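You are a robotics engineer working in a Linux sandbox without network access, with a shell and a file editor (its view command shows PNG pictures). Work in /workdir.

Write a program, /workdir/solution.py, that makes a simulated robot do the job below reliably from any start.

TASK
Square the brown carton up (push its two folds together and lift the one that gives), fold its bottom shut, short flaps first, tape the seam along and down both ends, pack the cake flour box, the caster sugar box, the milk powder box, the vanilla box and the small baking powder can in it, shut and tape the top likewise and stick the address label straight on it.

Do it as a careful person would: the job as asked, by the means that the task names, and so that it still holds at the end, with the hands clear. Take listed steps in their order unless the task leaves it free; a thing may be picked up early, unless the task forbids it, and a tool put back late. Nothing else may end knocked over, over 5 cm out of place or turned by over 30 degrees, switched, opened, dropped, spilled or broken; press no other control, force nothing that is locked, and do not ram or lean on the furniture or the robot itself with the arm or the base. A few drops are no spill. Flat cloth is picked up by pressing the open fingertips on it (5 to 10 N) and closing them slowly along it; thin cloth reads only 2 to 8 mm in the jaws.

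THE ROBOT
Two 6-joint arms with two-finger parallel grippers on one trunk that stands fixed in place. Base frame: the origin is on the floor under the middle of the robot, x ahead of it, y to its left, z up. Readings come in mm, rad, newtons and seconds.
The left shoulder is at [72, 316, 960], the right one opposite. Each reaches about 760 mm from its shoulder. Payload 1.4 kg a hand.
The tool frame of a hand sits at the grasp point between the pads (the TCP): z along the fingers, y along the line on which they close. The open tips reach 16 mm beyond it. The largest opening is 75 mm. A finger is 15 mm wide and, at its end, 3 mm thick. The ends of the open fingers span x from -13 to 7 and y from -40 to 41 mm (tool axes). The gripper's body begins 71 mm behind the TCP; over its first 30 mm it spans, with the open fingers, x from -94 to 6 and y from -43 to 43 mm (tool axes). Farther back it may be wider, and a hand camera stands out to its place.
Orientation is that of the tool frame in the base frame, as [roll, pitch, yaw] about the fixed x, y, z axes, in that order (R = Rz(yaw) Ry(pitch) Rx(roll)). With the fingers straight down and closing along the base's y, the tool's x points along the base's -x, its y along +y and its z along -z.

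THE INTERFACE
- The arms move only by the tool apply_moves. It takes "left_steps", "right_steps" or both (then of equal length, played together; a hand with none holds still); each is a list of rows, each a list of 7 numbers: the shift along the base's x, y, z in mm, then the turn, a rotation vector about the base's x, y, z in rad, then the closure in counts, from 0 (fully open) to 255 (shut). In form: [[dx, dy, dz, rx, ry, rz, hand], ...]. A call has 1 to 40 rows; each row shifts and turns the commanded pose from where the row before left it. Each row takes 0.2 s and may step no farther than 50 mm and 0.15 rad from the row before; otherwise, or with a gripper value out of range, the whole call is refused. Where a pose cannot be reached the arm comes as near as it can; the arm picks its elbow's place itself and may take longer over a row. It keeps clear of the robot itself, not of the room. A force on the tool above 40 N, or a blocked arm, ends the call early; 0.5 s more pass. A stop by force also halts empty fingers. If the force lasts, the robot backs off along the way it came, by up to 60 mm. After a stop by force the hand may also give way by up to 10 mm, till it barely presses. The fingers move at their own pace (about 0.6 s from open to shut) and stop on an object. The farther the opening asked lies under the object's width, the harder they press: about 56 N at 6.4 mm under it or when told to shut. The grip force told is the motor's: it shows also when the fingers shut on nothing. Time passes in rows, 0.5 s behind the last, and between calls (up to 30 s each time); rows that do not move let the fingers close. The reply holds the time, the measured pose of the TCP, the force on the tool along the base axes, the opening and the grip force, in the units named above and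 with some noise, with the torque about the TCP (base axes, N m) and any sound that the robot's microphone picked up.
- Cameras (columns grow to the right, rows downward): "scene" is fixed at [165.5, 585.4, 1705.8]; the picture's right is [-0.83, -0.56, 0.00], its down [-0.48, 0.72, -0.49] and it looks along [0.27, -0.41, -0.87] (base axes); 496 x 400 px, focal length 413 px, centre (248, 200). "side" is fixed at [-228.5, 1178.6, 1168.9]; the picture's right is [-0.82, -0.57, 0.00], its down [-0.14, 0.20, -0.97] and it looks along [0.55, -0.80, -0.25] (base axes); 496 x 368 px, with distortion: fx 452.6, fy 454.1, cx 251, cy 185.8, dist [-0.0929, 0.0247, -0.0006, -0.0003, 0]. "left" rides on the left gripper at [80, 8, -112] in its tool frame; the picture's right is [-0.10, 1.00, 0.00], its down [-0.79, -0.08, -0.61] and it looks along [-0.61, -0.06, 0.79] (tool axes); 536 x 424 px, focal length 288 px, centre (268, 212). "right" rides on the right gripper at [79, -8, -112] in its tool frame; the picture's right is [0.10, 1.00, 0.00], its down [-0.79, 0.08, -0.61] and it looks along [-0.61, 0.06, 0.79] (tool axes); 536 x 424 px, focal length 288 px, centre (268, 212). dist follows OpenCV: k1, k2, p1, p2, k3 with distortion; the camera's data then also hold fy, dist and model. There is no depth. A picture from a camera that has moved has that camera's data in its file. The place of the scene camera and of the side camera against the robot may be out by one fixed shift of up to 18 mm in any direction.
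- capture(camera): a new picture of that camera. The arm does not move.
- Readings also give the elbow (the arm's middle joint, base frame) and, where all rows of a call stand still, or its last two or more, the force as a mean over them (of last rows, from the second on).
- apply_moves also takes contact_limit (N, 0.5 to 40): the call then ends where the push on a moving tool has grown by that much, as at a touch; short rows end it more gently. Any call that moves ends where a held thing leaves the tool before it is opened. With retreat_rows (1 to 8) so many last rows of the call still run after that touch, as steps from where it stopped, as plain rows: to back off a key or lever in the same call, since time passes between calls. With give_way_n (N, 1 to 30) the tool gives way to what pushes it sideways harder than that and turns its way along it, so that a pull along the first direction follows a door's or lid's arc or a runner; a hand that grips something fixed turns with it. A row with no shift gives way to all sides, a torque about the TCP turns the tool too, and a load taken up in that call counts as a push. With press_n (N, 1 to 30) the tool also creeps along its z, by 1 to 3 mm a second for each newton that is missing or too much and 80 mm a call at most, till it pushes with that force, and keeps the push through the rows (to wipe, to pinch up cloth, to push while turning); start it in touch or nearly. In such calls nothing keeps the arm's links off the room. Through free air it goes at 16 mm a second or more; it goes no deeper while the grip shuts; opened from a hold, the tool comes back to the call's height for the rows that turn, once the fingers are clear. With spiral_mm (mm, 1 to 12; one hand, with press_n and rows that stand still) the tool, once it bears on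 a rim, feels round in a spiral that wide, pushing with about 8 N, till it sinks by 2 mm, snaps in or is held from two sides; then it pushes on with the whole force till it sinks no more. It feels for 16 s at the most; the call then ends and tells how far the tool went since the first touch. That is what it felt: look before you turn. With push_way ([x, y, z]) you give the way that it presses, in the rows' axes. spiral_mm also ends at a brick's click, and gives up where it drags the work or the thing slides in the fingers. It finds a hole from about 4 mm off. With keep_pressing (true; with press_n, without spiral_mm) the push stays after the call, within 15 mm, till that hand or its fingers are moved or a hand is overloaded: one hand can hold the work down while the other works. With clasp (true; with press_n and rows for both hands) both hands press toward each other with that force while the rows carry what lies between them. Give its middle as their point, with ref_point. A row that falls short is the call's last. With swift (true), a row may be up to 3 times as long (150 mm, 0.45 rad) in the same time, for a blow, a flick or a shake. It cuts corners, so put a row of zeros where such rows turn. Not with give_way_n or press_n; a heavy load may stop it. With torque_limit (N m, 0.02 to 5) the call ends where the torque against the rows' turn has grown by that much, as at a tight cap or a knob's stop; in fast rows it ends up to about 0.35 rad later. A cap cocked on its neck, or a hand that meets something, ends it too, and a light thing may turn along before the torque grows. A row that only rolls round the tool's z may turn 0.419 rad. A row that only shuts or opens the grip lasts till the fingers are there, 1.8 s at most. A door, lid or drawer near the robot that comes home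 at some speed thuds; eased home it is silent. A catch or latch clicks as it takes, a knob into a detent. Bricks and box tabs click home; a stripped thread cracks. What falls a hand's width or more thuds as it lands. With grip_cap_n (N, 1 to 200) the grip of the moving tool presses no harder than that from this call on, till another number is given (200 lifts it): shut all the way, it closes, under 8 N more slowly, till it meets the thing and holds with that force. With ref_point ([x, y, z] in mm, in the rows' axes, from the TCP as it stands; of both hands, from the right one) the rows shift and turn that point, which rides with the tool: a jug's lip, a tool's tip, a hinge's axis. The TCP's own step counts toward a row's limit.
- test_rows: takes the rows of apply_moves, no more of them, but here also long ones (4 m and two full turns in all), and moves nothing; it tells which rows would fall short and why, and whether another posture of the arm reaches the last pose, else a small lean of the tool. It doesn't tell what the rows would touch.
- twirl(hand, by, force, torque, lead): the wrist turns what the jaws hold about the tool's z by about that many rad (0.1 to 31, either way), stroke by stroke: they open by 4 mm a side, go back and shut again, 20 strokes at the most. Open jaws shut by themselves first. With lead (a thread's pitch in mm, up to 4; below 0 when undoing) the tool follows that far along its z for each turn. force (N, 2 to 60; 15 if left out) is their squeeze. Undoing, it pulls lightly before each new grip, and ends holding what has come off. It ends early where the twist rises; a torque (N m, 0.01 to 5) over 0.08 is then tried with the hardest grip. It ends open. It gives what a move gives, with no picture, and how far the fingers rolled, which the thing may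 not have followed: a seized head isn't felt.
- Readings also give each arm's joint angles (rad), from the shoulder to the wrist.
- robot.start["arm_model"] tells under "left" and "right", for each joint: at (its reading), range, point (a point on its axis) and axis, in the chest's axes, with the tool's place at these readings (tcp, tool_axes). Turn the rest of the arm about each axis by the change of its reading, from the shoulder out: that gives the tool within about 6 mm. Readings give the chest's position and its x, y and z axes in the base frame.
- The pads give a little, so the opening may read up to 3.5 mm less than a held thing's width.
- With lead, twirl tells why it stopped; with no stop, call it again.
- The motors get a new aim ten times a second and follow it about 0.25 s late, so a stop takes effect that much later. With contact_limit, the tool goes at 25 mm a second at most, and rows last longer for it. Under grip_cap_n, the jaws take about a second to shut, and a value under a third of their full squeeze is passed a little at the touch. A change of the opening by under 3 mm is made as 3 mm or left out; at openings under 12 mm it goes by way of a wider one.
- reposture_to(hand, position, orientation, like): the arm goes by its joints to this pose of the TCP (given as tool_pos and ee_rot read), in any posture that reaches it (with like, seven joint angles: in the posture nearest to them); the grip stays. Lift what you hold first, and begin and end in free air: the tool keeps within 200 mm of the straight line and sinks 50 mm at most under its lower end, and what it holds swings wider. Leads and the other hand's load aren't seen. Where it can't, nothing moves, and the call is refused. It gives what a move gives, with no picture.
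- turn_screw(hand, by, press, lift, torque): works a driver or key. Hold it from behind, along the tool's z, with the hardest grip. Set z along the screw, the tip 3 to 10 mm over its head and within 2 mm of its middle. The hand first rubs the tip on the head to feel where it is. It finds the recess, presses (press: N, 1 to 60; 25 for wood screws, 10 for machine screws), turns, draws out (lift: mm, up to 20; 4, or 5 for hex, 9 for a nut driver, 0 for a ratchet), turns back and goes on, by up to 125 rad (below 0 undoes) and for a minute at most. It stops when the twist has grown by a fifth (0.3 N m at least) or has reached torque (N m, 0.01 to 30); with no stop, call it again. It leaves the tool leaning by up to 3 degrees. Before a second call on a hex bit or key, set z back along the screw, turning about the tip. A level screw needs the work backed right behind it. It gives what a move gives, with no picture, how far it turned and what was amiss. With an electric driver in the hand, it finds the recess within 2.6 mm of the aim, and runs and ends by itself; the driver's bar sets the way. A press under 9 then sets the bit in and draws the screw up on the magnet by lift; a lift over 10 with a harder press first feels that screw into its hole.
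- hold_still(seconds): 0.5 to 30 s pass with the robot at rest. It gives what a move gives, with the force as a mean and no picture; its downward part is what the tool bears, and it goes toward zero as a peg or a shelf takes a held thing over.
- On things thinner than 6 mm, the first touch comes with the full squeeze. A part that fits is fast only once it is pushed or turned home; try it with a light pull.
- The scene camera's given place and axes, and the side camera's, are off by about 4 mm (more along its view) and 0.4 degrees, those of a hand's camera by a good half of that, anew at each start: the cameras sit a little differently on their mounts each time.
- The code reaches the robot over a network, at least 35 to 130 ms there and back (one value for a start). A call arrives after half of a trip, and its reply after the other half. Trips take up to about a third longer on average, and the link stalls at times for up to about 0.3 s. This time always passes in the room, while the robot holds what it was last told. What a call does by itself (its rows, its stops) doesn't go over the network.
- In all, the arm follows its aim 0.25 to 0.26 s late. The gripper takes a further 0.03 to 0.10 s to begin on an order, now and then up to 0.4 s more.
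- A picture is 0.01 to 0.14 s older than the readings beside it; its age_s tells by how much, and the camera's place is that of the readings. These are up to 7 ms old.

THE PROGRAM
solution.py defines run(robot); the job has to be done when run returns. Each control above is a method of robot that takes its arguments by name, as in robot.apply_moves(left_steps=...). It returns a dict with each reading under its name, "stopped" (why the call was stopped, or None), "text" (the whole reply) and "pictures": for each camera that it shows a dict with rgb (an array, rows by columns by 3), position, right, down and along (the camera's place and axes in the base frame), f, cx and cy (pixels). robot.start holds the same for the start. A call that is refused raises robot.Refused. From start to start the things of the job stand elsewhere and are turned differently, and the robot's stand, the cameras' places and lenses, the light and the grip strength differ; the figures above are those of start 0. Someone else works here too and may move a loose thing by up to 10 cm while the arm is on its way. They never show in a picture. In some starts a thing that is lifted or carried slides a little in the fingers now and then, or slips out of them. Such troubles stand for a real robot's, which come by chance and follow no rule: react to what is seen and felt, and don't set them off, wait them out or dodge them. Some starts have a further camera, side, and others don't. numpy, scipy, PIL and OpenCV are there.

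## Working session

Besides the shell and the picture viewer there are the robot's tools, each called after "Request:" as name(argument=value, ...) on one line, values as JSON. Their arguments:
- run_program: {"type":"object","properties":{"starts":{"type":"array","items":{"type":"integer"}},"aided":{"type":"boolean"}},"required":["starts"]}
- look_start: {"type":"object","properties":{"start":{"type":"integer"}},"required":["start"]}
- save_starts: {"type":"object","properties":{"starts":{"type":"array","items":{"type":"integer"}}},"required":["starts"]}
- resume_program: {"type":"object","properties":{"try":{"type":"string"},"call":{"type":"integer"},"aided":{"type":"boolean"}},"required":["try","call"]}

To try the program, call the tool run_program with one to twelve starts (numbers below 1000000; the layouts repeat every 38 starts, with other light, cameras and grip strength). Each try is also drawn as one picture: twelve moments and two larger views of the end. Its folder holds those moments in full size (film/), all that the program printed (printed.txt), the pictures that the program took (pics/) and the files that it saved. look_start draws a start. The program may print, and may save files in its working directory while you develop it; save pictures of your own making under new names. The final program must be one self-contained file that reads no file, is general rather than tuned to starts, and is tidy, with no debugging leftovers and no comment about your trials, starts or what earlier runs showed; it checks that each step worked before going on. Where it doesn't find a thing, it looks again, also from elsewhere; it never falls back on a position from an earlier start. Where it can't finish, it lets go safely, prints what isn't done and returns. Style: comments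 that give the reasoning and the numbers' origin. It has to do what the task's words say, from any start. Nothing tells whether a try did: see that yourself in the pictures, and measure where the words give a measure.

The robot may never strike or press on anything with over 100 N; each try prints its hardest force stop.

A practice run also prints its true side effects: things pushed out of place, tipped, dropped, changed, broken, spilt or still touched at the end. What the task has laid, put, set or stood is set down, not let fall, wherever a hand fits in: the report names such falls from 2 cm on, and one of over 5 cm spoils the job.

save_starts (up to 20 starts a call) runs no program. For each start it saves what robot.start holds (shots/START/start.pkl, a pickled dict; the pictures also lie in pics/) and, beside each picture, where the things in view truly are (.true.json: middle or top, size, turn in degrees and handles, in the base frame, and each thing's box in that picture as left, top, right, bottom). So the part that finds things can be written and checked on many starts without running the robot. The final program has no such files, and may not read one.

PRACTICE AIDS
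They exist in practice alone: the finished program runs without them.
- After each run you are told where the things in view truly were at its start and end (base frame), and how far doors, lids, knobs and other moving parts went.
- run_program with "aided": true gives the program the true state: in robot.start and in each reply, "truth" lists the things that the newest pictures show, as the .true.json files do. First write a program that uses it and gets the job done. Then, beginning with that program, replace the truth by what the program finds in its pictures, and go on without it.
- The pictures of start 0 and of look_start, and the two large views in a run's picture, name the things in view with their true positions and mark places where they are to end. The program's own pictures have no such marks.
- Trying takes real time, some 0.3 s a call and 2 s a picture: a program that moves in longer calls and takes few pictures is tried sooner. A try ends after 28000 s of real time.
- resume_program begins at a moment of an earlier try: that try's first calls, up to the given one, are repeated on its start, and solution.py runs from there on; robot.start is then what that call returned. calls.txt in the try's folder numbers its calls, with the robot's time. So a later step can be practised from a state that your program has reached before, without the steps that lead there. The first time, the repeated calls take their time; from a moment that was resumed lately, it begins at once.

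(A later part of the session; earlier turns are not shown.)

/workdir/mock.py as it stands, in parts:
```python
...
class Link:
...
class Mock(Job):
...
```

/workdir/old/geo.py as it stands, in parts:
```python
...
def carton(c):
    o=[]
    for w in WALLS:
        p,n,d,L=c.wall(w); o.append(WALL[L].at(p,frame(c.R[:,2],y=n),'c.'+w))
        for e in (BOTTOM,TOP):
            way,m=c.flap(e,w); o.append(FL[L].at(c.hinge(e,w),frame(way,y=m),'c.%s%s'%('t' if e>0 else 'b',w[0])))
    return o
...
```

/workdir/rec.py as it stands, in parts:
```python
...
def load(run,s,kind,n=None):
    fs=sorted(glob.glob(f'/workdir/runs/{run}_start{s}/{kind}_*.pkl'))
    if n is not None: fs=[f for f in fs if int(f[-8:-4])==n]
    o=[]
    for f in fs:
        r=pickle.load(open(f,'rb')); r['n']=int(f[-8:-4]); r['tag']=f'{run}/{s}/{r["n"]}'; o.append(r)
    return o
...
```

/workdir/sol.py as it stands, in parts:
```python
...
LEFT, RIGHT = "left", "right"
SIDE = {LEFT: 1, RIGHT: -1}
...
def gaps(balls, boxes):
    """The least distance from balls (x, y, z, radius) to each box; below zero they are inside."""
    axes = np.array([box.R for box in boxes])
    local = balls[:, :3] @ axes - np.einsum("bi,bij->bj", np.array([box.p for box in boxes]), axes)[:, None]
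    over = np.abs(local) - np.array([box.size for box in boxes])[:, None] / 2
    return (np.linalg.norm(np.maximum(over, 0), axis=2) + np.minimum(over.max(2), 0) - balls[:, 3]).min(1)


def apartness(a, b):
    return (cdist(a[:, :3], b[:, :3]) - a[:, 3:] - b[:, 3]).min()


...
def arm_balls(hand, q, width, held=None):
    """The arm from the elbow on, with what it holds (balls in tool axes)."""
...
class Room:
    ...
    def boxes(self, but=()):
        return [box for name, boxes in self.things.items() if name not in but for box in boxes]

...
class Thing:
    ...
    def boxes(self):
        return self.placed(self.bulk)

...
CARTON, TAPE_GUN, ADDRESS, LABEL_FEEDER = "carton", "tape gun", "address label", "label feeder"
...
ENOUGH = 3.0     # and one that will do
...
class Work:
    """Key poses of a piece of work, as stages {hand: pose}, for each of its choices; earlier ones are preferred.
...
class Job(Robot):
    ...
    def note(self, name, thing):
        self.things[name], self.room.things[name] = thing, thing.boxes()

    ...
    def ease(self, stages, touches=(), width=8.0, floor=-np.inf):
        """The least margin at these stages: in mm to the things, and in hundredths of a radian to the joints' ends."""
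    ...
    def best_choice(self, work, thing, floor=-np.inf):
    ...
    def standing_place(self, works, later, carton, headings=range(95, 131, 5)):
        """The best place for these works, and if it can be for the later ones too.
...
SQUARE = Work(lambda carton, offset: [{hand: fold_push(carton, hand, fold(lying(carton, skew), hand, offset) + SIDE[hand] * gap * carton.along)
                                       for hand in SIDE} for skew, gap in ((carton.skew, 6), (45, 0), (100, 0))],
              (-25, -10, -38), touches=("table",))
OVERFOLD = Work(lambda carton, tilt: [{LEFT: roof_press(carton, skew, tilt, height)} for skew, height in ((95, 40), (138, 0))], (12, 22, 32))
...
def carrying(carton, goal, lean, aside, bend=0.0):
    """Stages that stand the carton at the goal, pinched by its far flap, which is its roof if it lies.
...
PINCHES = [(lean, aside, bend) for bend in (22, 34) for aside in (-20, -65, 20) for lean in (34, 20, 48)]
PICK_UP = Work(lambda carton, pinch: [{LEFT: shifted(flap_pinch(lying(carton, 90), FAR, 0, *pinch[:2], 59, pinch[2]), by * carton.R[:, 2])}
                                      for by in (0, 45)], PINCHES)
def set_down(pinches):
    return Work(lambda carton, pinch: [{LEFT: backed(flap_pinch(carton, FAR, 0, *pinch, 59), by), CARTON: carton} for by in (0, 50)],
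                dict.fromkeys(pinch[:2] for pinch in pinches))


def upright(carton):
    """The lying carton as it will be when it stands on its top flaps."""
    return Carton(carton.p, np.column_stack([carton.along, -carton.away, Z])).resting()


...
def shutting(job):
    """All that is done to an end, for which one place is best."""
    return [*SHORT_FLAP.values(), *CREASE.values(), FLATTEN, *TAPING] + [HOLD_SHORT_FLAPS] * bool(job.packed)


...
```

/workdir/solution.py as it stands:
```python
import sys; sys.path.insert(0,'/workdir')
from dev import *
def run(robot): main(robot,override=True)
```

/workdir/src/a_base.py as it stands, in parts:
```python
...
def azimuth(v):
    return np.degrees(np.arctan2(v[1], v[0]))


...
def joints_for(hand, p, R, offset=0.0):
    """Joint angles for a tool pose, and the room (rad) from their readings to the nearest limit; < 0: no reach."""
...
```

```bash
cd /workdir && for s in 36 48 60 68; do grep -h "carton (" runs/072_start$s/log.txt | head -9 | cut -c1-140; echo; done; grep -n -A42 "^def overfold" old/ex.py | head -120
```

```text
edge 265.57488619857133 views 20 carton (406,16,747) az91 sk2 0,0,0,0
#82 find_lying:1 carton (413,96,818) az89 sk92 0,0,0,0 m0.58/2v 1s d(-1,-0,-0) r(-0,-0,-0.3) sk0 -1,0,0,0
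#100 carry_to:19 carton (418,40,866) az115 sk90 0,0,0,0 m0.21/2v 6s  BAD
#105 attempt:11 carton (295,103,868) az160 sk93 2,-2,-0,-1 m0.66/2v 8s d(-0,-0,2) r(0,-0,-0.2) sk0 1,-2,-0,-2
#120 carry_to:19 carton (419,48,866) az114 sk88 -0,-2,1,-1 m0.63/2v 2s d(4,2,0) r(0,-0,-0.4) sk-0 -2,-1,1,0
#132 fold_short_flaps:17 carton (423,49,866) az116 sk87 92,94,2,-5 m0.62/2v 2s d(2,2,-0) r(0,-0,-0.0) sk0 0,1,3,-4
#148 crease:31 carton (427,50,867) az116 sk88 90,91,43,-3 m0.59/2v 2s d(3,2,1) r(0,0,0.2) sk0 2,2,3,-2
#164 crease:31 carton (429,50,866) az116 sk88 90,89,42,29 m0.57/2v 2s d(2,2,-1) r(0,1,0.2) sk0 1,-1,2,-0
#176 flatten:15 carton (432,50,867) az115 sk87 88,89,41,48 m0.57/2v 2s d(1,1,0) r(0,1,0.2) sk-0 -1,-1,-6,1

edge 336.24832412891544 views 20 carton (503,-66,746) az92 sk2 0,0,0,0
#84 find_lying:1 carton (510,15,819) az89 sk92 0,0,0,0 m0.63/2v 1s d(3,0,1) r(0,0,0.4) sk-0 -1,0,?,0
#101 carry_to:19 carton (480,9,867) az111 sk83 0,-0,2,0 m0.66/2v 2s d(5,0,1) r(0,0,-0.1) sk0 -1,-0,2,-0
#114 fold_short_flaps:17 carton (488,7,864) az113 sk88 90,93,1,-7 m0.61/2v 2s d(3,0,-2) r(0,0,0.2) sk0 1,1,3,-4
#130 crease:31 carton (493,10,865) az113 sk88 91,88,43,-4 m0.58/2v 2s d(3,1,-1) r(-0,0,0.1) sk0 2,1,2,-2
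#146 crease:31 carton (496,10,864) az113 sk89 88,86,42,29 m0.56/2v 2s d(3,1,-2) r(-0,1,0.1) sk0 0,-1,2,-1
#158 flatten:15 carton (502,8,863) az113 sk88 88,86,45,47 m0.55/2v 1s d(2,-1,-3) r(-0,2,0.5) sk1 -1,-3,-2,-0 low[np.float64(0.7)]
#212 attempt:11 carton (502,11,864) az113 sk88 90,90,90,90 m0.58/2v 1s d(2,1,-2) r(-0,1,0.2) sk-0 -0,-0,-0,-0 low[np.float64(0.9)]
#265 attempt:11 carton (503,11,864) az113 sk88 90,90,90,90 m0.57/2v 1s d(2,1,-2) r(-0,1,0.1) sk-0 -0,-0,-0,-0 low[np.float64(0.1)]

edge 118.27768776053654 views 20 carton (374,-2,746) az98 sk2 0,0,0,0
#64 find_lying:1 carton (364,-34,745) az91 sk2 0,0,0,0 m0.60/2v 1s d(-2,1,-2) r(-0,0,0.1) sk0 0,0,0,0
#69 find_lying:1 carton (364,-30,746) az91 sk2 0,0,0,0 m0.62/2v 1s d(-3,5,0) r(-0,-0,0.2) sk0 0,0,0,0
#84 find_lying:1 carton (368,-42,748) az85 sk2 0,0,0,0 m0.63/2v 1s d(-2,-3,1) r(-0,0,0.1) sk0 0,0,0,0
#115 find_lying:1 carton (392,43,818) az88 sk93 0,0,0,0 m0.58/2v 1s d(1,-1,-0) r(0,0,0.3) sk0 0,0,0,0
#132 carry_to:19 carton (380,-12,865) az105 sk87 -1,-0,1,-1 m0.63/2v 2s d(2,2,-1) r(0,0,0.3) sk-0 -1,-0,0,-0
#145 fold_short_flaps:17 carton (381,-11,863) az106 sk87 85,89,1,-5 m0.61/2v 2s d(-0,1,-3) r(0,0,-0.0) sk-0 1,1,2,-3
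#161 crease:31 carton (389,-9,865) az106 sk88 90,91,42,-3 m0.57/2v 1s d(1,2,-1) r(0,0,0.0) sk-0 2,2,3,-1
#177 crease:31 carton (396,-10,864) az107 sk88 87,88,42,30 m0.56/2v 2s d(1,1,-2) r(-0,0,-0.3) sk-0 -1,-0,3,0

edge 284.85526045680444 views 20 carton (448,-90,746) az73 sk2 0,0,0,0
#82 find_lying:1 carton (487,-13,818) az74 sk93 0,0,0,0 m0.62/2v 1s d(2,1,-1) r(0,0,0.4) sk0 -1,0,?,0
#99 carry_to:19 carton (480,-6,866) az110 sk83 0,-0,1,0 m0.65/2v 2s d(3,0,-0) r(0,0,0.3) sk-0 -1,-0,1,-1
#112 fold_short_flaps:17 carton (486,-7,865) az112 sk87 88,86,-0,-6 m0.62/2v 2s d(2,0,-2) r(0,0,0.2) sk-1 1,1,1,-4
#128 crease:31 carton (493,-5,865) az113 sk88 90,86,41,-3 m0.60/2v 2s d(1,0,-1) r(-0,0,0.2) sk0 2,1,0,-2
#144 crease:31 carton (501,-7,864) az113 sk89 87,85,40,29 m0.56/2v 2s d(2,-0,-2) r(-0,1,0.2) sk0 0,-1,-0,-1
#156 flatten:15 carton (507,-8,864) az112 sk89 88,86,45,47 m0.59/2v 2s d(1,-1,-3) r(-0,1,0.0) sk0 1,-2,-2,-0
#185 attempt:11 carton (507,-8,863) az112 sk89 88,85,45,47 m0.59/2v 2s d(1,-1,-3) r(-0,1,0.1) sk0 0,-3,-2,-0
#202 attempt:11 carton (507,-8,863) az112 sk89 88,85,45,47 m0.58/2v 1s d(1,-1,-4) r(-0,1,0.1) sk0 0,-2,-2,-0

73:def overfold(r,c,goal=138):
74-    v=c.R[:,0]*[1,1,0]; v=unit(v); B=c.wall(FRONT)[0]-110*v; B[2]=743.5
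75-    top=lambda t:B+150*(-v*np.cos(np.radians(t))+Z*np.sin(np.radians(t)))+3.5*Z+70*v
76-    R=leaning(LEFT,v,18,12); L=r.arm[LEFT]; tip=vec(7,3,16)
77-    L.push=0*Z; p,R0=L.aim
78-    r.follow({LEFT:[(p+20*v+10*Z,R0),(p+70*v+170*Z,R0),tip_at(top(c.skew)+30*Z,R,tip)]},wait=1); r.settle(LEFT,tries=1)
79-    r.line(LEFT,*tip_at(top(c.skew)-6*Z,R,tip),speed=50,wait=1); c=carton_truth(r,c,tag='on top'); print(L.point(tip),top(c.skew),L.force)
80-    r.arm[RIGHT].push=0*Z; r.follow({RIGHT:[(r.arm[RIGHT].aim[0]+d,r.arm[RIGHT].aim[1]) for d in (-25*v,-70*v+40*Z)]}); c=carton_truth(r,c,tag='right off')
81-    last=c.skew
82-    for th,dz in ((115,-6),(goal,-5),(115,-3),(95,0)):
83-        r.follow({LEFT:[tip_at(top(t)+dz*Z,R,tip) for t in np.linspace(last,th,4)[1:]]},speed=70,wait=1); last=th
84-        if th==goal: r.link.hold_still(seconds=12)
85-        c=carton_truth(r,c,tag='th%d'%th); print(L.point(tip),L.force)
86-    r.shift(LEFT,40*Z,wait=2); return carton_truth(r,c,tag='free')
87-CT={h:vec(-3,-SIDE[h]*3,16) for h in SIDE}
88-def clasp_poses(G,along,tilt,gap,lean=38):
89-    return {h:tip_at(G+SIDE[h]*(113.5+gap)*along,leaning(h,along,lean,tilt),CT[h]) for h in SIDE}
90-def both(r,poses,**k): return r.follow({h:[P[h] for P in poses] for h in SIDE},**k)
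91-def tips(r): return [r.arm[h].point(CT[h]) for h in SIDE]
92-def clasp(r,G,along,tilt,top,F=5):
93-    for h in SIDE: r.arm[h].grip=SHUT
94-    r.swing(clasp_poses(G*[1,1,0]+top*Z,along,tilt/2,35),speed=200)
95-    both(r,[clasp_poses(G,along,tilt,22)],wait=1); r.settle(*SIDE,tries=1)
96-    both(r,[clasp_poses(G,along,tilt,-8)],speed=40,wait=1); a,b=tips(r); print('meet',a,b,(a-b)@along)
97-    for h in SIDE: r.arm[h].push=-SIDE[h]*F*along
98-    both(r,[clasp_poses(G,along,tilt,-4)],speed=40,wait=2); a,b=tips(r); print('clasp',a,b,(a-b)@along,r.arm[LEFT].force,r.arm[RIGHT].force)
99-def short_flaps(r,c,end,deep,frm=0,holds=(0,)):
100-    along=unit(c.R[:,0]*[1,1,0]); near=-cross(along,Z)
101-    def P(phi,gap=0):
102-        o={}
103-        for h in SIDE:
104-            way,n=c.flap(end,h,phi); d=c.wall(h)[2]
105-            p=c.hinge(end,h)+56*way+(3.5+gap)*n+d*np.sign(d@near)*20
106-            o[h]=tip_at(p,leaning(h,along,np.interp(phi,(0,90,150,170),(36,24,2,-8)),np.interp(phi,(45,120),(22,10))),CT[h])
107-        return o
108-    r.travel(P(frm,22)); r.settle(*SIDE,tries=1)
109-    for hold in holds:
110-        both(r,[P(f) for f in np.linspace(frm,deep,9)],speed=90,wait=2); d=carton_truth(r,c,tag='deep%d'%deep); print(tips(r))
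111-        if hold: r.link.hold_still(seconds=hold)
112-        frm=80
113-        both(r,[P(f) for f in np.linspace(deep,frm,5)[1:]]+[P(frm,30)],speed=90,wait=2); d=carton_truth(r,d,tag='rest after %d'%hold)
114-    return d
115-class Long:
```

```bash
cd /workdir && cat mall.sh; cat mock2.py 2>/dev/null | head -120; ls *.py; cat rec.py; cat lg.sh
```

```text
cd /workdir; export OPENBLAS_NUM_THREADS=1; python3 build.py; rm -f v/m0.txt v/m1.txt
python3 mock.py "list(${1:-range(38)})[::2]" > v/m0.txt 2>&1 &
python3 mock.py "list(${1:-range(38)})[1::2]" > v/m1.txt 2>&1; wait; cat v/m0.txt v/m1.txt | sort -n
build.py
crop.py
dev.py
ds.py
ed.py
lagf.py
last.py
lay.py
lint.py
maps.py
maps2.py
mock.py
montage.py
mv.py
rec.py
reloc.py
resurvey.py
sol.py
solution.py
t1.py
truth.py
from ds import *
import dev
def load(run,s,kind,n=None):
    fs=sorted(glob.glob(f'/workdir/runs/{run}_start{s}/{kind}_*.pkl'))
    if n is not None: fs=[f for f in fs if int(f[-8:-4])==n]
    o=[]
    for f in fs:
        r=pickle.load(open(f,'rb')); r['n']=int(f[-8:-4]); r['tag']=f'{run}/{s}/{r["n"]}'; o.append(r)
    return o
def pic(v,things,others=[],scale=1): return np.ascontiguousarray(draw(v,things,others,scale))
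for d in /workdir/runs/$1_start${2:-*}; do echo "=== $(basename $d)"; cat $d/log.txt | cut -c1-${W:-230}; done
```

View /workdir/runs/072_start56/film.png

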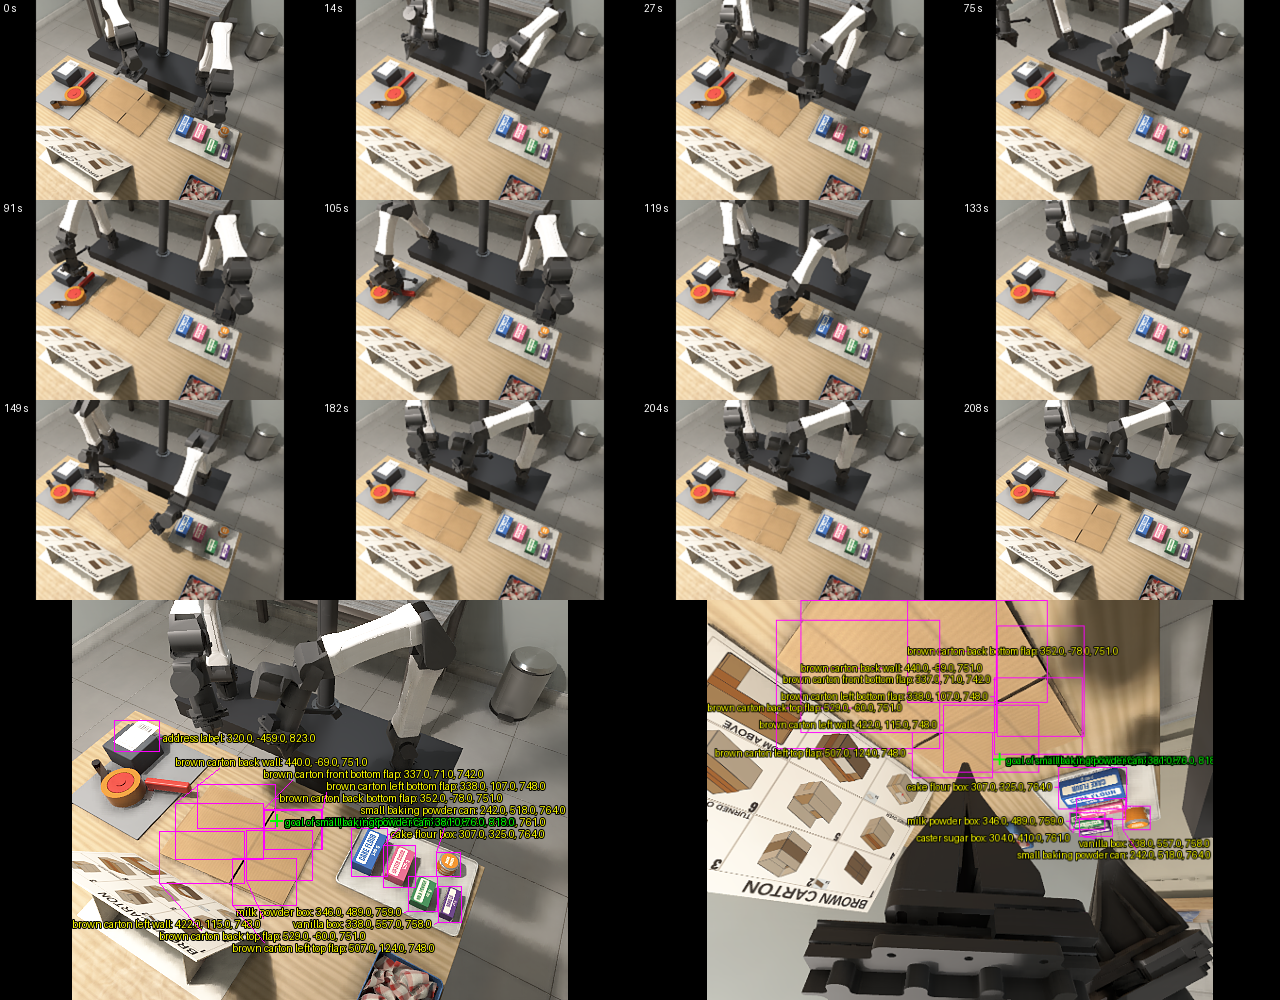

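```bash
cd /workdir && cat mock.py; cat src/j_tape.py; cat src/e_things.py
```

```text
# dry run on a layout: the arms go exactly where they are aimed and things are where they are expected
import sys,time,traceback,pickle
from lay import *
import sol
class Link:
    def __init__(s,n): s.start=pickle.load(open(f'/workdir/shots/{n}/start.pkl','rb')); s.t=0; s.n=0
    def hold_still(s,seconds): s.t+=seconds
VERB=len(sys.argv)>2 and sys.argv[2]=='v'
class Mock(Job):
    def send(s,rows,**k):
        for h in rows:
            a=s.arm[h]; a.grip=rows[h][-1][2]; a.command=rows[h][-1][:2]; a.q=a.reading_for(a.aim); a.read_pose=pose_at(h,a.q); a.width=75*(1-a.grip/255)
            if a.held is not None and h==LEFT: a.width=s.w
        s.link.t+=.2*len(rows[h])+.6; s.link.n+=1
    def settle(s,*a,**k): pass
    def look(s,h): s.pics+=1
    def confirm(s,n,*h): s.pics+=len(h)
    def locate(s,name,*g,hands=SIDE):
        g=g[0] if g else s.things[name]; s.note(name,g); s.pictures(g.p+20*Z,[h for h in hands if s.arm[h].held is None]); return g
    def best_place(s,*a):
        s.np=getattr(s,'np',0)+1; return Job.best_place(s,*a)
    def choose(s,work,thing=None):
        e,c=s.best_choice(work,thing or s.carton); s.eases.append((round(e),sys._getframe(1).f_code.co_name.replace('<dictcomp>',sys._getframe(2).f_code.co_name),c)); return c
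    def follow(s,paths,*a,**k):
        for i in range(len(next(iter(paths.values())))):
            B={h:(arm.balls(joints_for(h,*paths[h][i][:2])[0]) if h in paths else arm.balls()) for h,arm in s.arm.items()}
            f=sys._getframe(1)
            while f.f_code.co_name in('lead','lead_both','shift','travel','approach','pictures','locate'): f=f.f_back
            w={'l|r':apartness(B[LEFT],B[RIGHT])-20}
            for h in paths:
                for n,b in s.room.things.items():
                    if n not in(CARTON,'table') and n not in GOODS and not(n in(TAPE_GUN,'board') and 'gun' in f.f_code.co_name) and not(n in(ADDRESS,LABEL_FEEDER) and 'label' in f.f_code.co_name) and not(n=='tray' and f.f_code.co_name=='pack'): w[h[0]+'|'+n]=gaps(B[h],b).min()
            for n,v in w.items():
                if v<2: key=f.f_code.co_name+':'+n; s.near[key]=min(s.near.get(key,9),round(v))
        return Job.follow(s,paths,*a,**k)
    def attempt(s,what,step,*a,**k): step()
sol.require=lambda g,t:None if g or not any(w in str(t) for w in('cannot get','no place','no room')) else (_ for _ in ()).throw(Trouble(t))
sol.tape_on=lambda v,p,*a:np.ones(len(p),bool)
def dry(n,upto=99):
    j=Mock(Link(n)); j.pics=0; j.w=40; j.eases=[]; j.near={}; th=layout(n); j.table_edge=th.pop('edge').p[0]; t0=time.time()
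    for k,t in th.items(): j.note({'gun':TAPE_GUN,'label':ADDRESS,'feeder':LABEL_FEEDER}.get(k,k),t)
    j.gun_home=j.things[TAPE_GUN]
    for h in SIDE: j.arm[h].aim=survey_pose(h,*SURVEY[-1])
    out=['from %.0f,%.0f,%.0f'%(*j.carton.p[:2],azimuth(j.carton.along))]
    for name,step in STEPS[1:upto]:
        t=time.time()
        try: step(j)
        except Trouble as e: out.append('FAIL %s: %s @%s'%(step.__name__,e,[f.name for f in traceback.extract_tb(sys.exc_info()[2]) if f.name not in('<lambda>','attempt','dry')][1:])); break
        c=j.carton; s='%.0f,%.0f,%.0f'%(*c.p[:2],azimuth(c.along))
        if VERB: print(step.__name__,s,'%.0fs'%(time.time()-t),j.link.n,j.link.t)
        if step.__name__ in('erect_carton','stand_carton','set_upright','shut_top','stick_label'): out.append(s)
    print(n,'e%.0f'%j.table_edge,*out,'| low',*['%s%s=%d'%(f,'' if not VERB else c,e) for e,f,c in j.eases if e<6 or VERB],'| near',*['%s=%d'%k for k in j.near.items()],'| %.0fs'%(time.time()-t0),*([j.link.n,j.link.t,j.pics] if VERB else []),flush=True)
    return j
if __name__=='__main__':
    for n in eval(sys.argv[1]): dry(n,int(os.environ.get('UPTO',99)))
# ----------------------------------------------------------------------------------------------
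# Taping. The left hand holds the carton while the gun comes up the right end and along the seam.
# The left end is out of the gun's reach, so the carton is turned round for a second strip.
# ----------------------------------------------------------------------------------------------
GUN_WEIGHT = 4.3    # N, as the arm reads it; it acts 10 mm ahead of the gun's middle
GUN_BALLS = np.vstack([rod(HANDLE - 62 * X, HANDLE + 58 * X, 16, 6), rod(ROLL, ROLL, 60, 1), rod((100, -30, 0), (100, -30, 0), 32, 1),
                       rod(ROLLER - 16 * Z, ROLLER + 16 * Z, 14, 3)])
GUN_JAWS = 50


def grip_gun(job, grasp):
    arm = job.arm[RIGHT]
    arm.grip = jaws(GUN_JAWS)
    job.approach({RIGHT: shifted(grasp, 70 * Z)}, TAPE_GUN)
    job.lead(RIGHT, shifted(grasp, 30 * Z), wait=1)
    job.settle(RIGHT, tries=2)
    job.lead(RIGHT, grasp, speed=80, wait=1)
    job.grip({RIGHT: SHUT}, wait=5)
    require(18 < arm.width < 25, "the fingers missed the gun's handle")


def release_gun(job, gun):
    job.grip({RIGHT: jaws(GUN_JAWS)}, wait=3)
    job.arm[RIGHT].held = None
    job.shift(RIGHT, 80 * Z)
    return job.locate(TAPE_GUN, gun, hands=[RIGHT])


def gun_slide(gun, goal):
    """The gun's places on its way to the goal, turning about the roll."""
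    turn, start, end = azimuth(gun.R.T @ goal.R[:, 0]), gun.p + gun.R @ ROLL, goal.p + goal.R @ ROLL
    places = [(start + share * (end - start), rot(Z, share * turn) @ gun.R) for share in np.linspace(0, 1, 7)]
    return [gun.at(roll - R @ ROLL, R) for roll, R in places]


def slide_gun(job, goal):
    gun = job.things[TAPE_GUN]
    grip_gun(job, gun_pivot_grasp(gun))
    job.lead(RIGHT, *map(gun_pivot_grasp, gun_slide(gun, goal)[1:]), speed=80, wait=2)
    require(gun_lies_at(release_gun(job, goal), goal), "the gun did not come along")


def gun_lies_at(gun, goal):
    return np.linalg.norm((gun.p - goal.p)[:2]) < 18 and abs(azimuth(gun.R.T @ goal.R[:, 0])) < 8


def ready_gun(job):
    """As the gun lies, the wrist cannot take it the way round that taping needs: turn it, and well out of the carton's way."""
    gun, board, feeder = job.things[TAPE_GUN], job.things["board"], job.things[LABEL_FEEDER].boxes()
    places = []
    for turn, ahead, right in product(range(-30, -76, -5), range(-30, 61, 15), range(0, 81, 10)):
        R = rot(Z, turn) @ gun.R
        goal = gun.at(gun.p + gun.R @ (ROLL + vec(ahead, -right, 0)) - R @ ROLL, R)
        way = np.vstack([carried(GUN_BALLS, place.p, place.R) for place in gun_slide(gun, goal)[2:]])
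        on_board = np.abs((goal.p + R @ ROLLER - board.p) @ board.R)[:2] < (165, 135)
        if on_board.all() and gaps(way, feeder)[0] > 6:
            places.append((goal, (80 - right) / 300 - turn / 1000))
    grasps = Work(lambda goal: [{RIGHT: shifted(grasp(goal), height * Z)} for grasp in (gun_grasp, gun_pivot_grasp) for height in (0, 75)],
                  touches=(TAPE_GUN, "board", "table"), width=GUN_JAWS)
    job.gun_rest = job.best_place([grasps], places)
    require(job.gun_rest, "there is no room to turn the tape gun")
    slide_gun(job, job.gun_rest)


def have_gun(job, hold):
    arm, job.hold = job.arm[RIGHT], hold
    arm.load, arm.touch, arm.held = (GUN_WEIGHT, hold[0] + hold[1] @ (10 * X)), hold[0] + hold[1] @ ROLLER, carried(GUN_BALLS, *hold)


def take_gun(job):
    grip_gun(job, gun_grasp(job.things[TAPE_GUN]))
    have_gun(job, hold_of(job.forget(TAPE_GUN), job.arm[RIGHT].pose()))
    job.shift(RIGHT, 70 * Z, speed=60, wait=2)
    job.confirm_hold()


def put_gun_down(job):
    arm, pose = job.arm[RIGHT], holding(job.gun_rest, job.hold)
    job.travel({RIGHT: shifted(pose, 70 * Z)})
    job.lead(RIGHT, shifted(pose, 14 * Z), wait=1)
    job.settle(RIGHT, tries=2)
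    job.lead(RIGHT, shifted(pose, -2 * Z), speed=40, wait=1)
    arm.load = 0.0, 0 * Z
    job.lead(RIGHT, pose, speed=40, wait=1)
    release_gun(job, job.gun_rest)


STRADDLE = Work(lambda carton, lean: [{LEFT: astride(carton, height, lean)} for height in (0, 70)], (35, 42))
# The roller's way, as (along the seam, over the top, rake): to the end wall, up it, and round the corner in
# the air, since it would leap off the corner; then onto the top, along it, and up till the tape is cut.
TO_WALL, ON_WALL, UP_WALL = (-150, -52, -35), (-125, -52, -35), (-125, -27, -35)
ROUND_CORNER = (-127, -24, -35), (-138, -4, -30), (-132, 22, -15), (-100, 24, 5)
STRIP_END = 50
STRIP = Work(lambda carton: [{RIGHT: gun_grasp(gun_on(carton, *place))} for place in
                             (TO_WALL, UP_WALL, *ROUND_CORNER[2:], (STRIP_END, 10, 10), (STRIP_END - 12, 112, -20))], touches=(TAPE_GUN,))
TAPING = [STRADDLE, STRIP]


def hold_shut(job):
    """A fingertip on each long flap, 55 mm from its crease; the jaws close as the flaps go down."""
    carton, arm, (lean,) = job.carton, job.arm[LEFT], job.choose(STRADDLE)
    rest = min((carton.flaps[UP, NEAR] + carton.flaps[UP, FAR]) / 2, 80)

    def stage(angle, force, above=0.0):
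        return (*astride(carton, 55 * cosd(angle) + CARD * (sind(angle) - 1) + above, lean), -force * Z,
                jaws(2 * (FLAP - 55 * sind(angle) + CARD * cosd(angle))))

    arm.grip, arm.touch = OPEN, TOE
    job.approach({LEFT: stage(rest, 0, 34)[:2], RIGHT: job.arm[RIGHT].aim}, still=(RIGHT,))
    job.lead(LEFT, stage(rest, 0), speed=60, wait=1)
    job.lead(LEFT, *(stage(rest + share * (90 - rest), 14 * share * sind(rest + share * (90 - rest))) for share in np.linspace(0.2, 1, 5)),
             stage(90, 17), speed=30, wait=2)
    job.note(CARTON, carton.folded(near=90, far=90, left=90, right=90))
    require(arm.point(TOE)[2] < carton.top[2] + 7, "the long flaps did not go down")


def run_strip(job):
    carton, left, right = job.carton, job.arm[LEFT], job.arm[RIGHT]
    aside = 0.0

    def roller(place, inward=0.0, down=0.0):
        return *holding(gun_on(carton, *place, aside), job.hold), inward * carton.along - down * Z

    def braced(force):
        return *left.aim, -17 * Z - force * carton.along

    job.travel({RIGHT: roller(TO_WALL)[:2]})
    job.settle(RIGHT, tries=2)
    # The tape takes on a wall from 4.5 N and on the top from 3 N; the joints' friction may swallow 3 N more.
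    job.follow({RIGHT: [roller(ON_WALL), roller(ON_WALL, 7.5)], LEFT: [braced(0), braced(4)]}, speed=40, wait=2)
    job.lead(RIGHT, roller(UP_WALL, 7.5, -0.5), speed=40, wait=1)
    job.follow({RIGHT: [roller(place) for place in ROUND_CORNER], LEFT: [braced(0)] * 4}, speed=60, wait=1)
    job.lead(RIGHT, roller((-100, 6, 5)), speed=40, wait=1)
    down = 8.0
    job.lead(RIGHT, roller((-100, 10, 5), 0, down), speed=40, wait=2)
    for along in (-60, -15, STRIP_END):
        if along == STRIP_END:
            # By now the tape holds the flaps, and the left hand is in the gun's way.
            job.lead(LEFT, (*left.aim, 0 * Z), shifted(left.aim, 40 * (Z + carton.along)), speed=100)
            job.travel({LEFT: PARKED[LEFT]})
        aside -= 0.7 * (right.point(right.touch) - carton.top) @ carton.away
        down = np.clip(down + 0.7 * (7 - GUN_WEIGHT - right.force[2]), 6, 13)
        job.lead(RIGHT, roller((along, 10, 10), 1, down), speed=60, wait=2)
    job.lead(RIGHT, *(roller(place) for place in ((STRIP_END, 12, 10), (STRIP_END, 46, 0), (STRIP_END - 12, 112, -20))), speed=100, wait=1)


def tape_on(views, points, across, normal):
    """For each point of a line on the card, whether there is tape: it is far less blue than the card 44 mm to either side."""
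    shown = np.zeros(len(points), bool)
    for view in views:
        pixels = view.project(points[:, None] + np.outer((-14, -8, 8, 14, -48, -40, 40, 48), across))
        red, _, blue = np.moveaxis(cv2.remap(cv2.blur(view.rgb, (3, 3)), np.float32(pixels), None, cv2.INTER_LINEAR) + 10.0, -1, 0)
        blueness = np.log(blue / red)
        facing = unit(view.p - points[0]) @ normal > 0.2
        shown |= facing & view.shows(pixels).all(1) & (np.median(blueness[:, 4:], 1) - np.median(blueness[:, :4], 1) > 0.15)
    return shown


def check_strip(job):
    """The strip is to run from 40 mm down the right end to beyond the middle of the top."""
    carton, views = job.carton, []
    corner = carton.top - (LONG / 2 + CARD) * carton.along
    for swing in (45, 10):
        views += job.pictures(corner + 25 * carton.along, [RIGHT], swing, 340)
        on_top = tape_on(views, corner + np.outer(range(10, 131, 10), carton.along), carton.away, Z)
        on_wall = tape_on(views, corner - np.outer(range(12, 41, 7), Z), carton.away, -carton.along)
        if on_top.all() and on_wall.all():
            break
    if on_top.mean() > 0.5:
        job.note(CARTON, carton.but(taped=(*carton.taped, UP)))
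    require(on_top.all() and on_wall.all(), "the tape has not taken everywhere")


def tape_right_half(job, later):
    arrange(job, TAPING, later)
    job.attempt("take the tape gun", lambda: take_gun(job), lambda: job.locate(TAPE_GUN, hands=[RIGHT]))
    try:
        hold_shut(job)
        run_strip(job)
    except Trouble:
        job.withdraw()
        raise
    finally:
        put_gun_down(job)
    check_strip(job)
    job.locate(CARTON)


def tape_seam(job, later):
    job.attempt("tape the seam", lambda: tape_right_half(job, []))
    turn_round(job, job.standing_place(TAPING, later, job.carton))
    job.attempt("tape the seam's other half", lambda: tape_right_half(job, later))
# ----------------------------------------------------------------------------------------------
# The other things, with sizes as measured in pictures. All start at the middle of where they may be.
# ----------------------------------------------------------------------------------------------
TRAY_FLOOR, BOARD_TOP = TABLE + 4, TABLE + 8
FLOUR, SUGAR, MILK, VANILLA, CAN = "cake flour box", "caster sugar box", "milk powder box", "vanilla box", "baking powder can"


def block(middle, *size):
    return Box(middle, np.eye(3), size)


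def packet(hue, *size):
    """A box on the tray. Its faces bear white labels, so its colour shows near their rims."""
    rim = np.array([(x, y, 0.5) for x, y in product((-0.46, -0.2, 0.2, 0.46), (-0.43, 0.43))]) * size
    return Thing((450, 420, TRAY_FLOOR + size[2] / 2), [block(0 * Z, *size)], paint=(hue, 0.15, rim))


GOODS = {FLOUR: packet(219, 110, 55, 40), SUGAR: packet(341, 90, 50, 35), MILK: packet(135, 70, 45, 30),
         VANILLA: packet(274, 75, 30, 28),
         # Of the can, the borders of the orange on its lid and side show best.
         CAN: Thing((450, 420, TRAY_FLOOR + 20), (), [(20 * Z, 20.5, 1), (13 * Z, 24.6, -1), (-16 * Z, 24.6, -1)],
                    [block(0 * Z, 50, 50, 40)], (28, 0.42, np.array(list(product((-10, 10), (-10, 10), (-5, 10))))))}
TRAY = Thing((430, 390, TABLE + 6), [block(0 * Z, 220, 320, 12)])
BOARD = Thing((470, -390, TABLE + 4), [block(0 * Z, 340, 280, 8)])
LEAFLET = Thing((660, 60, TABLE), [Box(rot(Y, 30) @ vec(1, 0, 148.5), rot(Y, 30), (2, 420, 297))],
                bulk=[Box(rot(Y, 30) @ vec(20, 0, 148.5), rot(Y, 30), (40, 420, 297))])
TABLE_EDGE = Thing((290, 0, TABLE), [block(0 * Z, 0.2, 900, 0.2)])
FEEDER = Thing((420, -450, BOARD_TOP + 37), [block(0 * Z, 107, 119, 73)])
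LABEL = Thing((390, -450, BOARD_TOP + 75), [block(0 * Z, 114, 76, 0.4)])
# The tape gun lies on its side: x from the handle to the roller, z up. Tape runs from the roll over the roller.
ROLL, ROLLER, HANDLE = vec(35.5, 9.3, 0), vec(142, -50, 0), vec(-87.5, -17, 0)
GUN = Thing((480, -300, BOARD_TOP + 29), [block(HANDLE, 127, 21, 28)],
            [(ROLL + 23.7 * Z, 53, 1), (ROLL + 23.7 * Z, 37.4, 1), (ROLLER + 24 * Z, 12, 1)],
            [block(HANDLE, 127, 22, 28), block(ROLL, 100, 100, 58), block(vec(115, -38, 0), 78, 48, 56)],
            (0, 0.3, np.array([ROLL + vec(x, y, 24) for x, y in product((-18, 18), repeat=2)]
                              + [HANDLE + vec(x, 0, 10) for x in (-50, -17, 17, 50)])))


def flat_carton():
    """The carton as it comes: bottom flaps toward the robot, the end walls risen by 2 degrees."""
    return Carton(vec(450, 20, TABLE + CARD + WIDE / 2 * sind(2)), np.column_stack([Y, -Z, -X]), 2.0)


def bulk_of(things, but):
    return [box for name, thing in things.items() if name != but for box in thing.boxes()]
```

```bash
cd /workdir && cat > ck.py <<'E'
# load a run's checkpoint (or a locate record) into the offline mock
import sys; sys.argv=sys.argv[:1]
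from mock import *
import glob
def ck(run,s,k,loc=None):
    n,d,fr=pickle.load(open(f'/workdir/runs/{run}_start{s}/ck_{k}.pkl','rb'))
    j=Mock(Link(0)); j.pics=0; j.w=40; j.eases=[]; j.near={}; j.__dict__.update(d)
    if loc:
        r=pickle.load(open(f'/workdir/runs/{run}_start{s}/loc_{loc:04d}.pkl','rb'))
        for nm,t in r['things'].items(): j.note(nm,t)
        j.note(r['name'],r['result'])
    return j
def why(j,stages,touches=(),width=8.):
    for k,st in enumerate(stages):
        o={}; B={}
        for h in SIDE:
            if h in st:
                q,room=joints_for(h,*st[h][:2],j.arm[h].offset); o[h[0]+' room']=100*room; B[h]=arm_balls(h,q,width)
                if room<.1: o[h[0]+' q'+str(np.round(q,2))]=-99
                for n,b in j.room.things.items():
                    if n not in (CARTON,*touches): o[h[0]+'|'+n]=gaps(B[h],b).min()
                if CARTON in st: o[h[0]+'|c']=gaps(B[h][B[h][:,3]>0],st[CARTON].boxes()).min()+8
        if len(B)==2: o['l|r']=apartness(B[LEFT],B[RIGHT])-20
        print(' ',k,*['%s=%.0f'%x for x in o.items() if x[1]<14])
def whyw(j,w,c):
    e,ch=j.best_choice(w,c); print(round(e),ch); why(j,w.stages(c,*ch),w.touches,w.width)
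E
OPENBLAS_NUM_THREADS=1 python3 - <<'E'
from ck import *
for loc in (67,100,120):
    j=ck('072',56,2,loc); print(j.carton.p,azimuth(j.carton.along))
    for w in (SQUARE,OVERFOLD,PICK_UP): whyw(j,w,j.carton)
print({n:np.round(t.p) for n,t in j.things.items()})
j=ck('072',42,3); c=j.carton
pinches=[p for p in PINCHES if j.ease(PICK_UP.stages(c,p))>ENOUGH]; print(pinches)
goal=j.standing_place([set_down(pinches)],shutting(j),upright(c)); print(goal.p,azimuth(goal.along))
whyw(j,Work(lambda state,pinch:carrying(state,goal,*pinch),pinches),c)
E
grep -n -E "open_folds|square_up" runs/072_start42/moves.txt | head -40 | cut -c1-150
```

```text
[384.6 -14.3 746.5] 77.7542430226911
-2 (-10,)
  0 r|robot=-2 r|tape gun=13
  1
  2
54 (12,)
  0
  1
17 ((20, -65, 22),)
  0
  1
[418.3  10.5 744.2] 94.26096649078826
-5 (-25,)
  0 l|cake flour box=13 r|tape gun=-5
  1
  2
62 (12,)
  0
  1
15 ((34, -20, 22),)
  0
  1
[429.8  10.3 743.9] 97.28236167999326
-8 (-10,)
  0 r|tape gun=-8
  1
  2
62 (12,)
  0
  1
21 ((34, -20, 22),)
  0
  1
{'leaflet': array([606.,  -7., 742.]), 'carton': array([430.,  10., 744.]), 'board': array([ 410., -384.,  742.]), 'cake flour box': array([298., 326., 764.]), 'caster sugar box': array([293., 411., 761.]), 'milk powder box': array([333., 490., 759.]), 'vanilla box': array([324., 558., 757.]), 'baking powder can': array([230., 518., 763.]), 'tray': array([289., 438., 742.]), 'tape gun': array([ 453., -349.,  779.]), 'address label': array([ 326., -456.,  826.]), 'label feeder': array([ 357., -456.,  785.])}
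[(34, -20, 22), (20, -20, 22), (48, -20, 22), (34, -65, 22), (20, -65, 22), (48, -65, 22), (34, 20, 22), (20, 20, 22), (48, 20, 22), (34, -20, 34), (20, -20, 34), (48, -20, 34), (34, -65, 34), (20, -65, 34), (48, -65, 34), (34, 20, 34), (20, 20, 34), (48, 20, 34)]
[478.  -20.  865.5] 110.0
-18 ((48, 20, 22),)
  0
  1
  2
  3
  4
  5 l room=6 l q[ 0.3  0.8  0.7  1.2  0.7 -1.6]=-99
  6 l room=-18 l q[ 0.4  1.1  0.2  1.4  0.8 -1.1]=-99
  7
  8
  9
18:51 open_folds:21  l[567 141 807] e[-3 -1  1] r[1 0 0] F[-7  0  1] w0.0 r[ 365 -201  802] e[-5 -1 -6] r[-1  1  0] F[ 2  0 -1] w8.1
19:56 open_folds:22  l[562 140 762] e[ 2 -2  1] r[-1  1  0] F[ 0 -1  2] w0.0 r[ 365 -186  767] e[-1  2  2] r[0 0 0] F[1 0 3] w8.1
20:59 open_folds:25  l[559 142 742] e[-1  0  3] r[0 0 0] F[-1  0  1] w0.0 r[ 363 -187  748] e[-3  0  5] r[1 0 0] F[-6 -3 10] w7.8
21:60 open_folds:32  r[ 374 -179  750] e[6 1 2] r[ 0 -1  0] F[-1 -1 -4] w8.1
22:61 open_folds:32  r[ 376 -177  748] e[-2 -6  0] r[ 0  0 -1] F[-12  -7  12] w7.8
23:62 open_folds:32  r[ 379 -176  748] e[-2 -5  0] r[ 0  0 -1] F[-8 -4 10] w7.8
24:63 open_folds:32  r[ 381 -175  748] e[-2 -5  0] r[ 0  0 -1] F[-6 -5  8] w7.8
25:64 open_folds:36  l[560 141 742] e[-1 -3  4] r[0 0 0] F[-6  2  2] w0.0 r[ 381 -176  748] e[ 0 -1  3] r[ 0 -1  0] F[-3 -4  5] w7.8
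26:65 open_folds:36  l[560 140 742] e[-1 -4  4] r[ 0  0 -1] F[-3  6  1] w0.0 r[ 381 -175  749] e[0 0 3] r[ 1 -1  0] F[-3 -6 -1] w7.4
27:66 open_folds:45  l[559 137 743] e[-1 -3  3] r[0 0 0] F[12 15  1] w0.0 r[ 381 -175  753] e[ 0  0 -1] r[ 0 -1  0] F[ -6 -12  -4] w7.0
28:67 open_folds:45  l[558 136 744] e[-2 -4  4] r[-1  0 -1] F[14 18  1] w0.0 r[ 384 -174  768] e[ 2 -1  1] r[ 0 -1  0] F[-10 -19  -3] w6.7
29:68 open_folds:45  l[559 137 743] e[-1 -2  3] r[0 0 0] F[ 6 14 -1] w0.0 r[ 405 -161  822] e[18  2 18] r[ 2 -4 -1] F[ -9 -16   5] w7.4
30:69 open_folds:45  l[540 115 746] e[-20 -25   6] r[-3  4 -2] F[2 0 0] w0.0 r[ 430 -120  887] e[27 17 37] r[ 5 -8  0] F[-2 -4  2] w8.1
31:70 open_folds:45  l[549 125 744] e[-11 -15   4] r[-2  2 -1] F[1 1 0] w0.0 r[439 -84 893] e[8 5 9] r[ 1 -2 -1] F[-2 -2  0] w8.1
32:71 open_folds:45  l[552 131 743] e[-8 -8  3] r[-1  1 -1] F[ 1  3 -2] w0.0 r[472 -28 889] e[ 2 -5 -2] r[-1  0 -1] F[-4 -7  0] w7.8
33:72 square_up:7  l[571 151 763] e[ 3 -1 -2] r[-1 -1  0] F[-1  0 -1] w0.0
34:73 square_up:8  l[504  27 916] e[  0  -1 -10] r[ 0  1 -1] F[ 6 -3  1] w0.0
35:75 square_up:10  l[501  28 893] e[-2  1  3] r[0 0 0] F[ 1 -2  2] w0.0
36:76 square_up:12  r[443 -79 938] e[9 5 7] r[ 2 -2 -1] F[2 2 1] w8.1
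37:77 square_up:13  l[560 100 880] e[13 -2 37] r[-2 -5  0] F[-5  2  6] w0.0
38:79 square_up:15  l[501  17 938] e[4 1 0] r[ 0 -1  1] F[ 0  0 -2] w0.0
42:89 open_folds:21  l[576 146 812] e[-1  5  9] r[2 0 1] F[ 1 -1  2] w0.0 r[ 448 -125  934] e[-2 -2 -5] r[-1  1  1] F[4 0 0] w8.1
43:94 open_folds:22  l[584 140 766] e[ 6 -2  4] r[-1 -1  0] F[1 0 2] w0.0 r[ 451 -121  902] e[1 2 4] r[ 1 -1 -1] F[0 0 2] w8.1
44:97 open_folds:25  l[571 143 739] e[-7  1 -1] r[0 1 0] F[-1  1  4] w0.0 r[ 449 -123  878] e[-1  0 -1] r[0 0 0] F[0 1 3] w8.1
45:98 open_folds:32  r[ 453 -115  877] e[ 0  0 -1] r[0 0 0] F[-3 -3  0] w8.1
46:99 open_folds:32  r[ 457 -109  876] e[ 0 -2 -2] r[0 0 0] F[-4 -3 -1] w8.1
47:100 open_folds:45  l[570 140 740] e[-1 -3  3] r[-1  0 -1] F[6 3 1] w0.0 r[461 -95 879] e[-1  5 -1] r[0 0 1] F[-4 -2 -1] w8.1
48:101 open_folds:45  l[570 140 740] e[-1 -3  3] r[-1  0  0] F[5 2 0] w0.0 r[493 -35 879] e[-2 -5 -7] r[-1  1  0] F[-4 -5  0] w7.8
49:102 square_up:7  l[573 154 748] e[ -4  -3 -14] r[-1  1  0] F[-1  0 -1] w0.0
50:103 square_up:8  l[524  15 921] e[-5 -4 -5] r[0 1 0] F[-7  2 -2] w0.0
51:105 square_up:10  l[530  20 895] e[1 1 5] r[0 0 0] F[ 1 -1  8] w0.0
52:106 square_up:12  r[474 -91 934] e[9 2 7] r[ 1 -2 -1] F[2 1 1] w8.1
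53:107 square_up:13  l[574 101 855] e[ 9  5 12] r[ 0 -2  1] F[0 1 5] w0.0
54:109 square_up:15  l[528   8 935] e[ 6  0 -3] r[ 0 -1  0] F[-5  3 -2] w0.0
```

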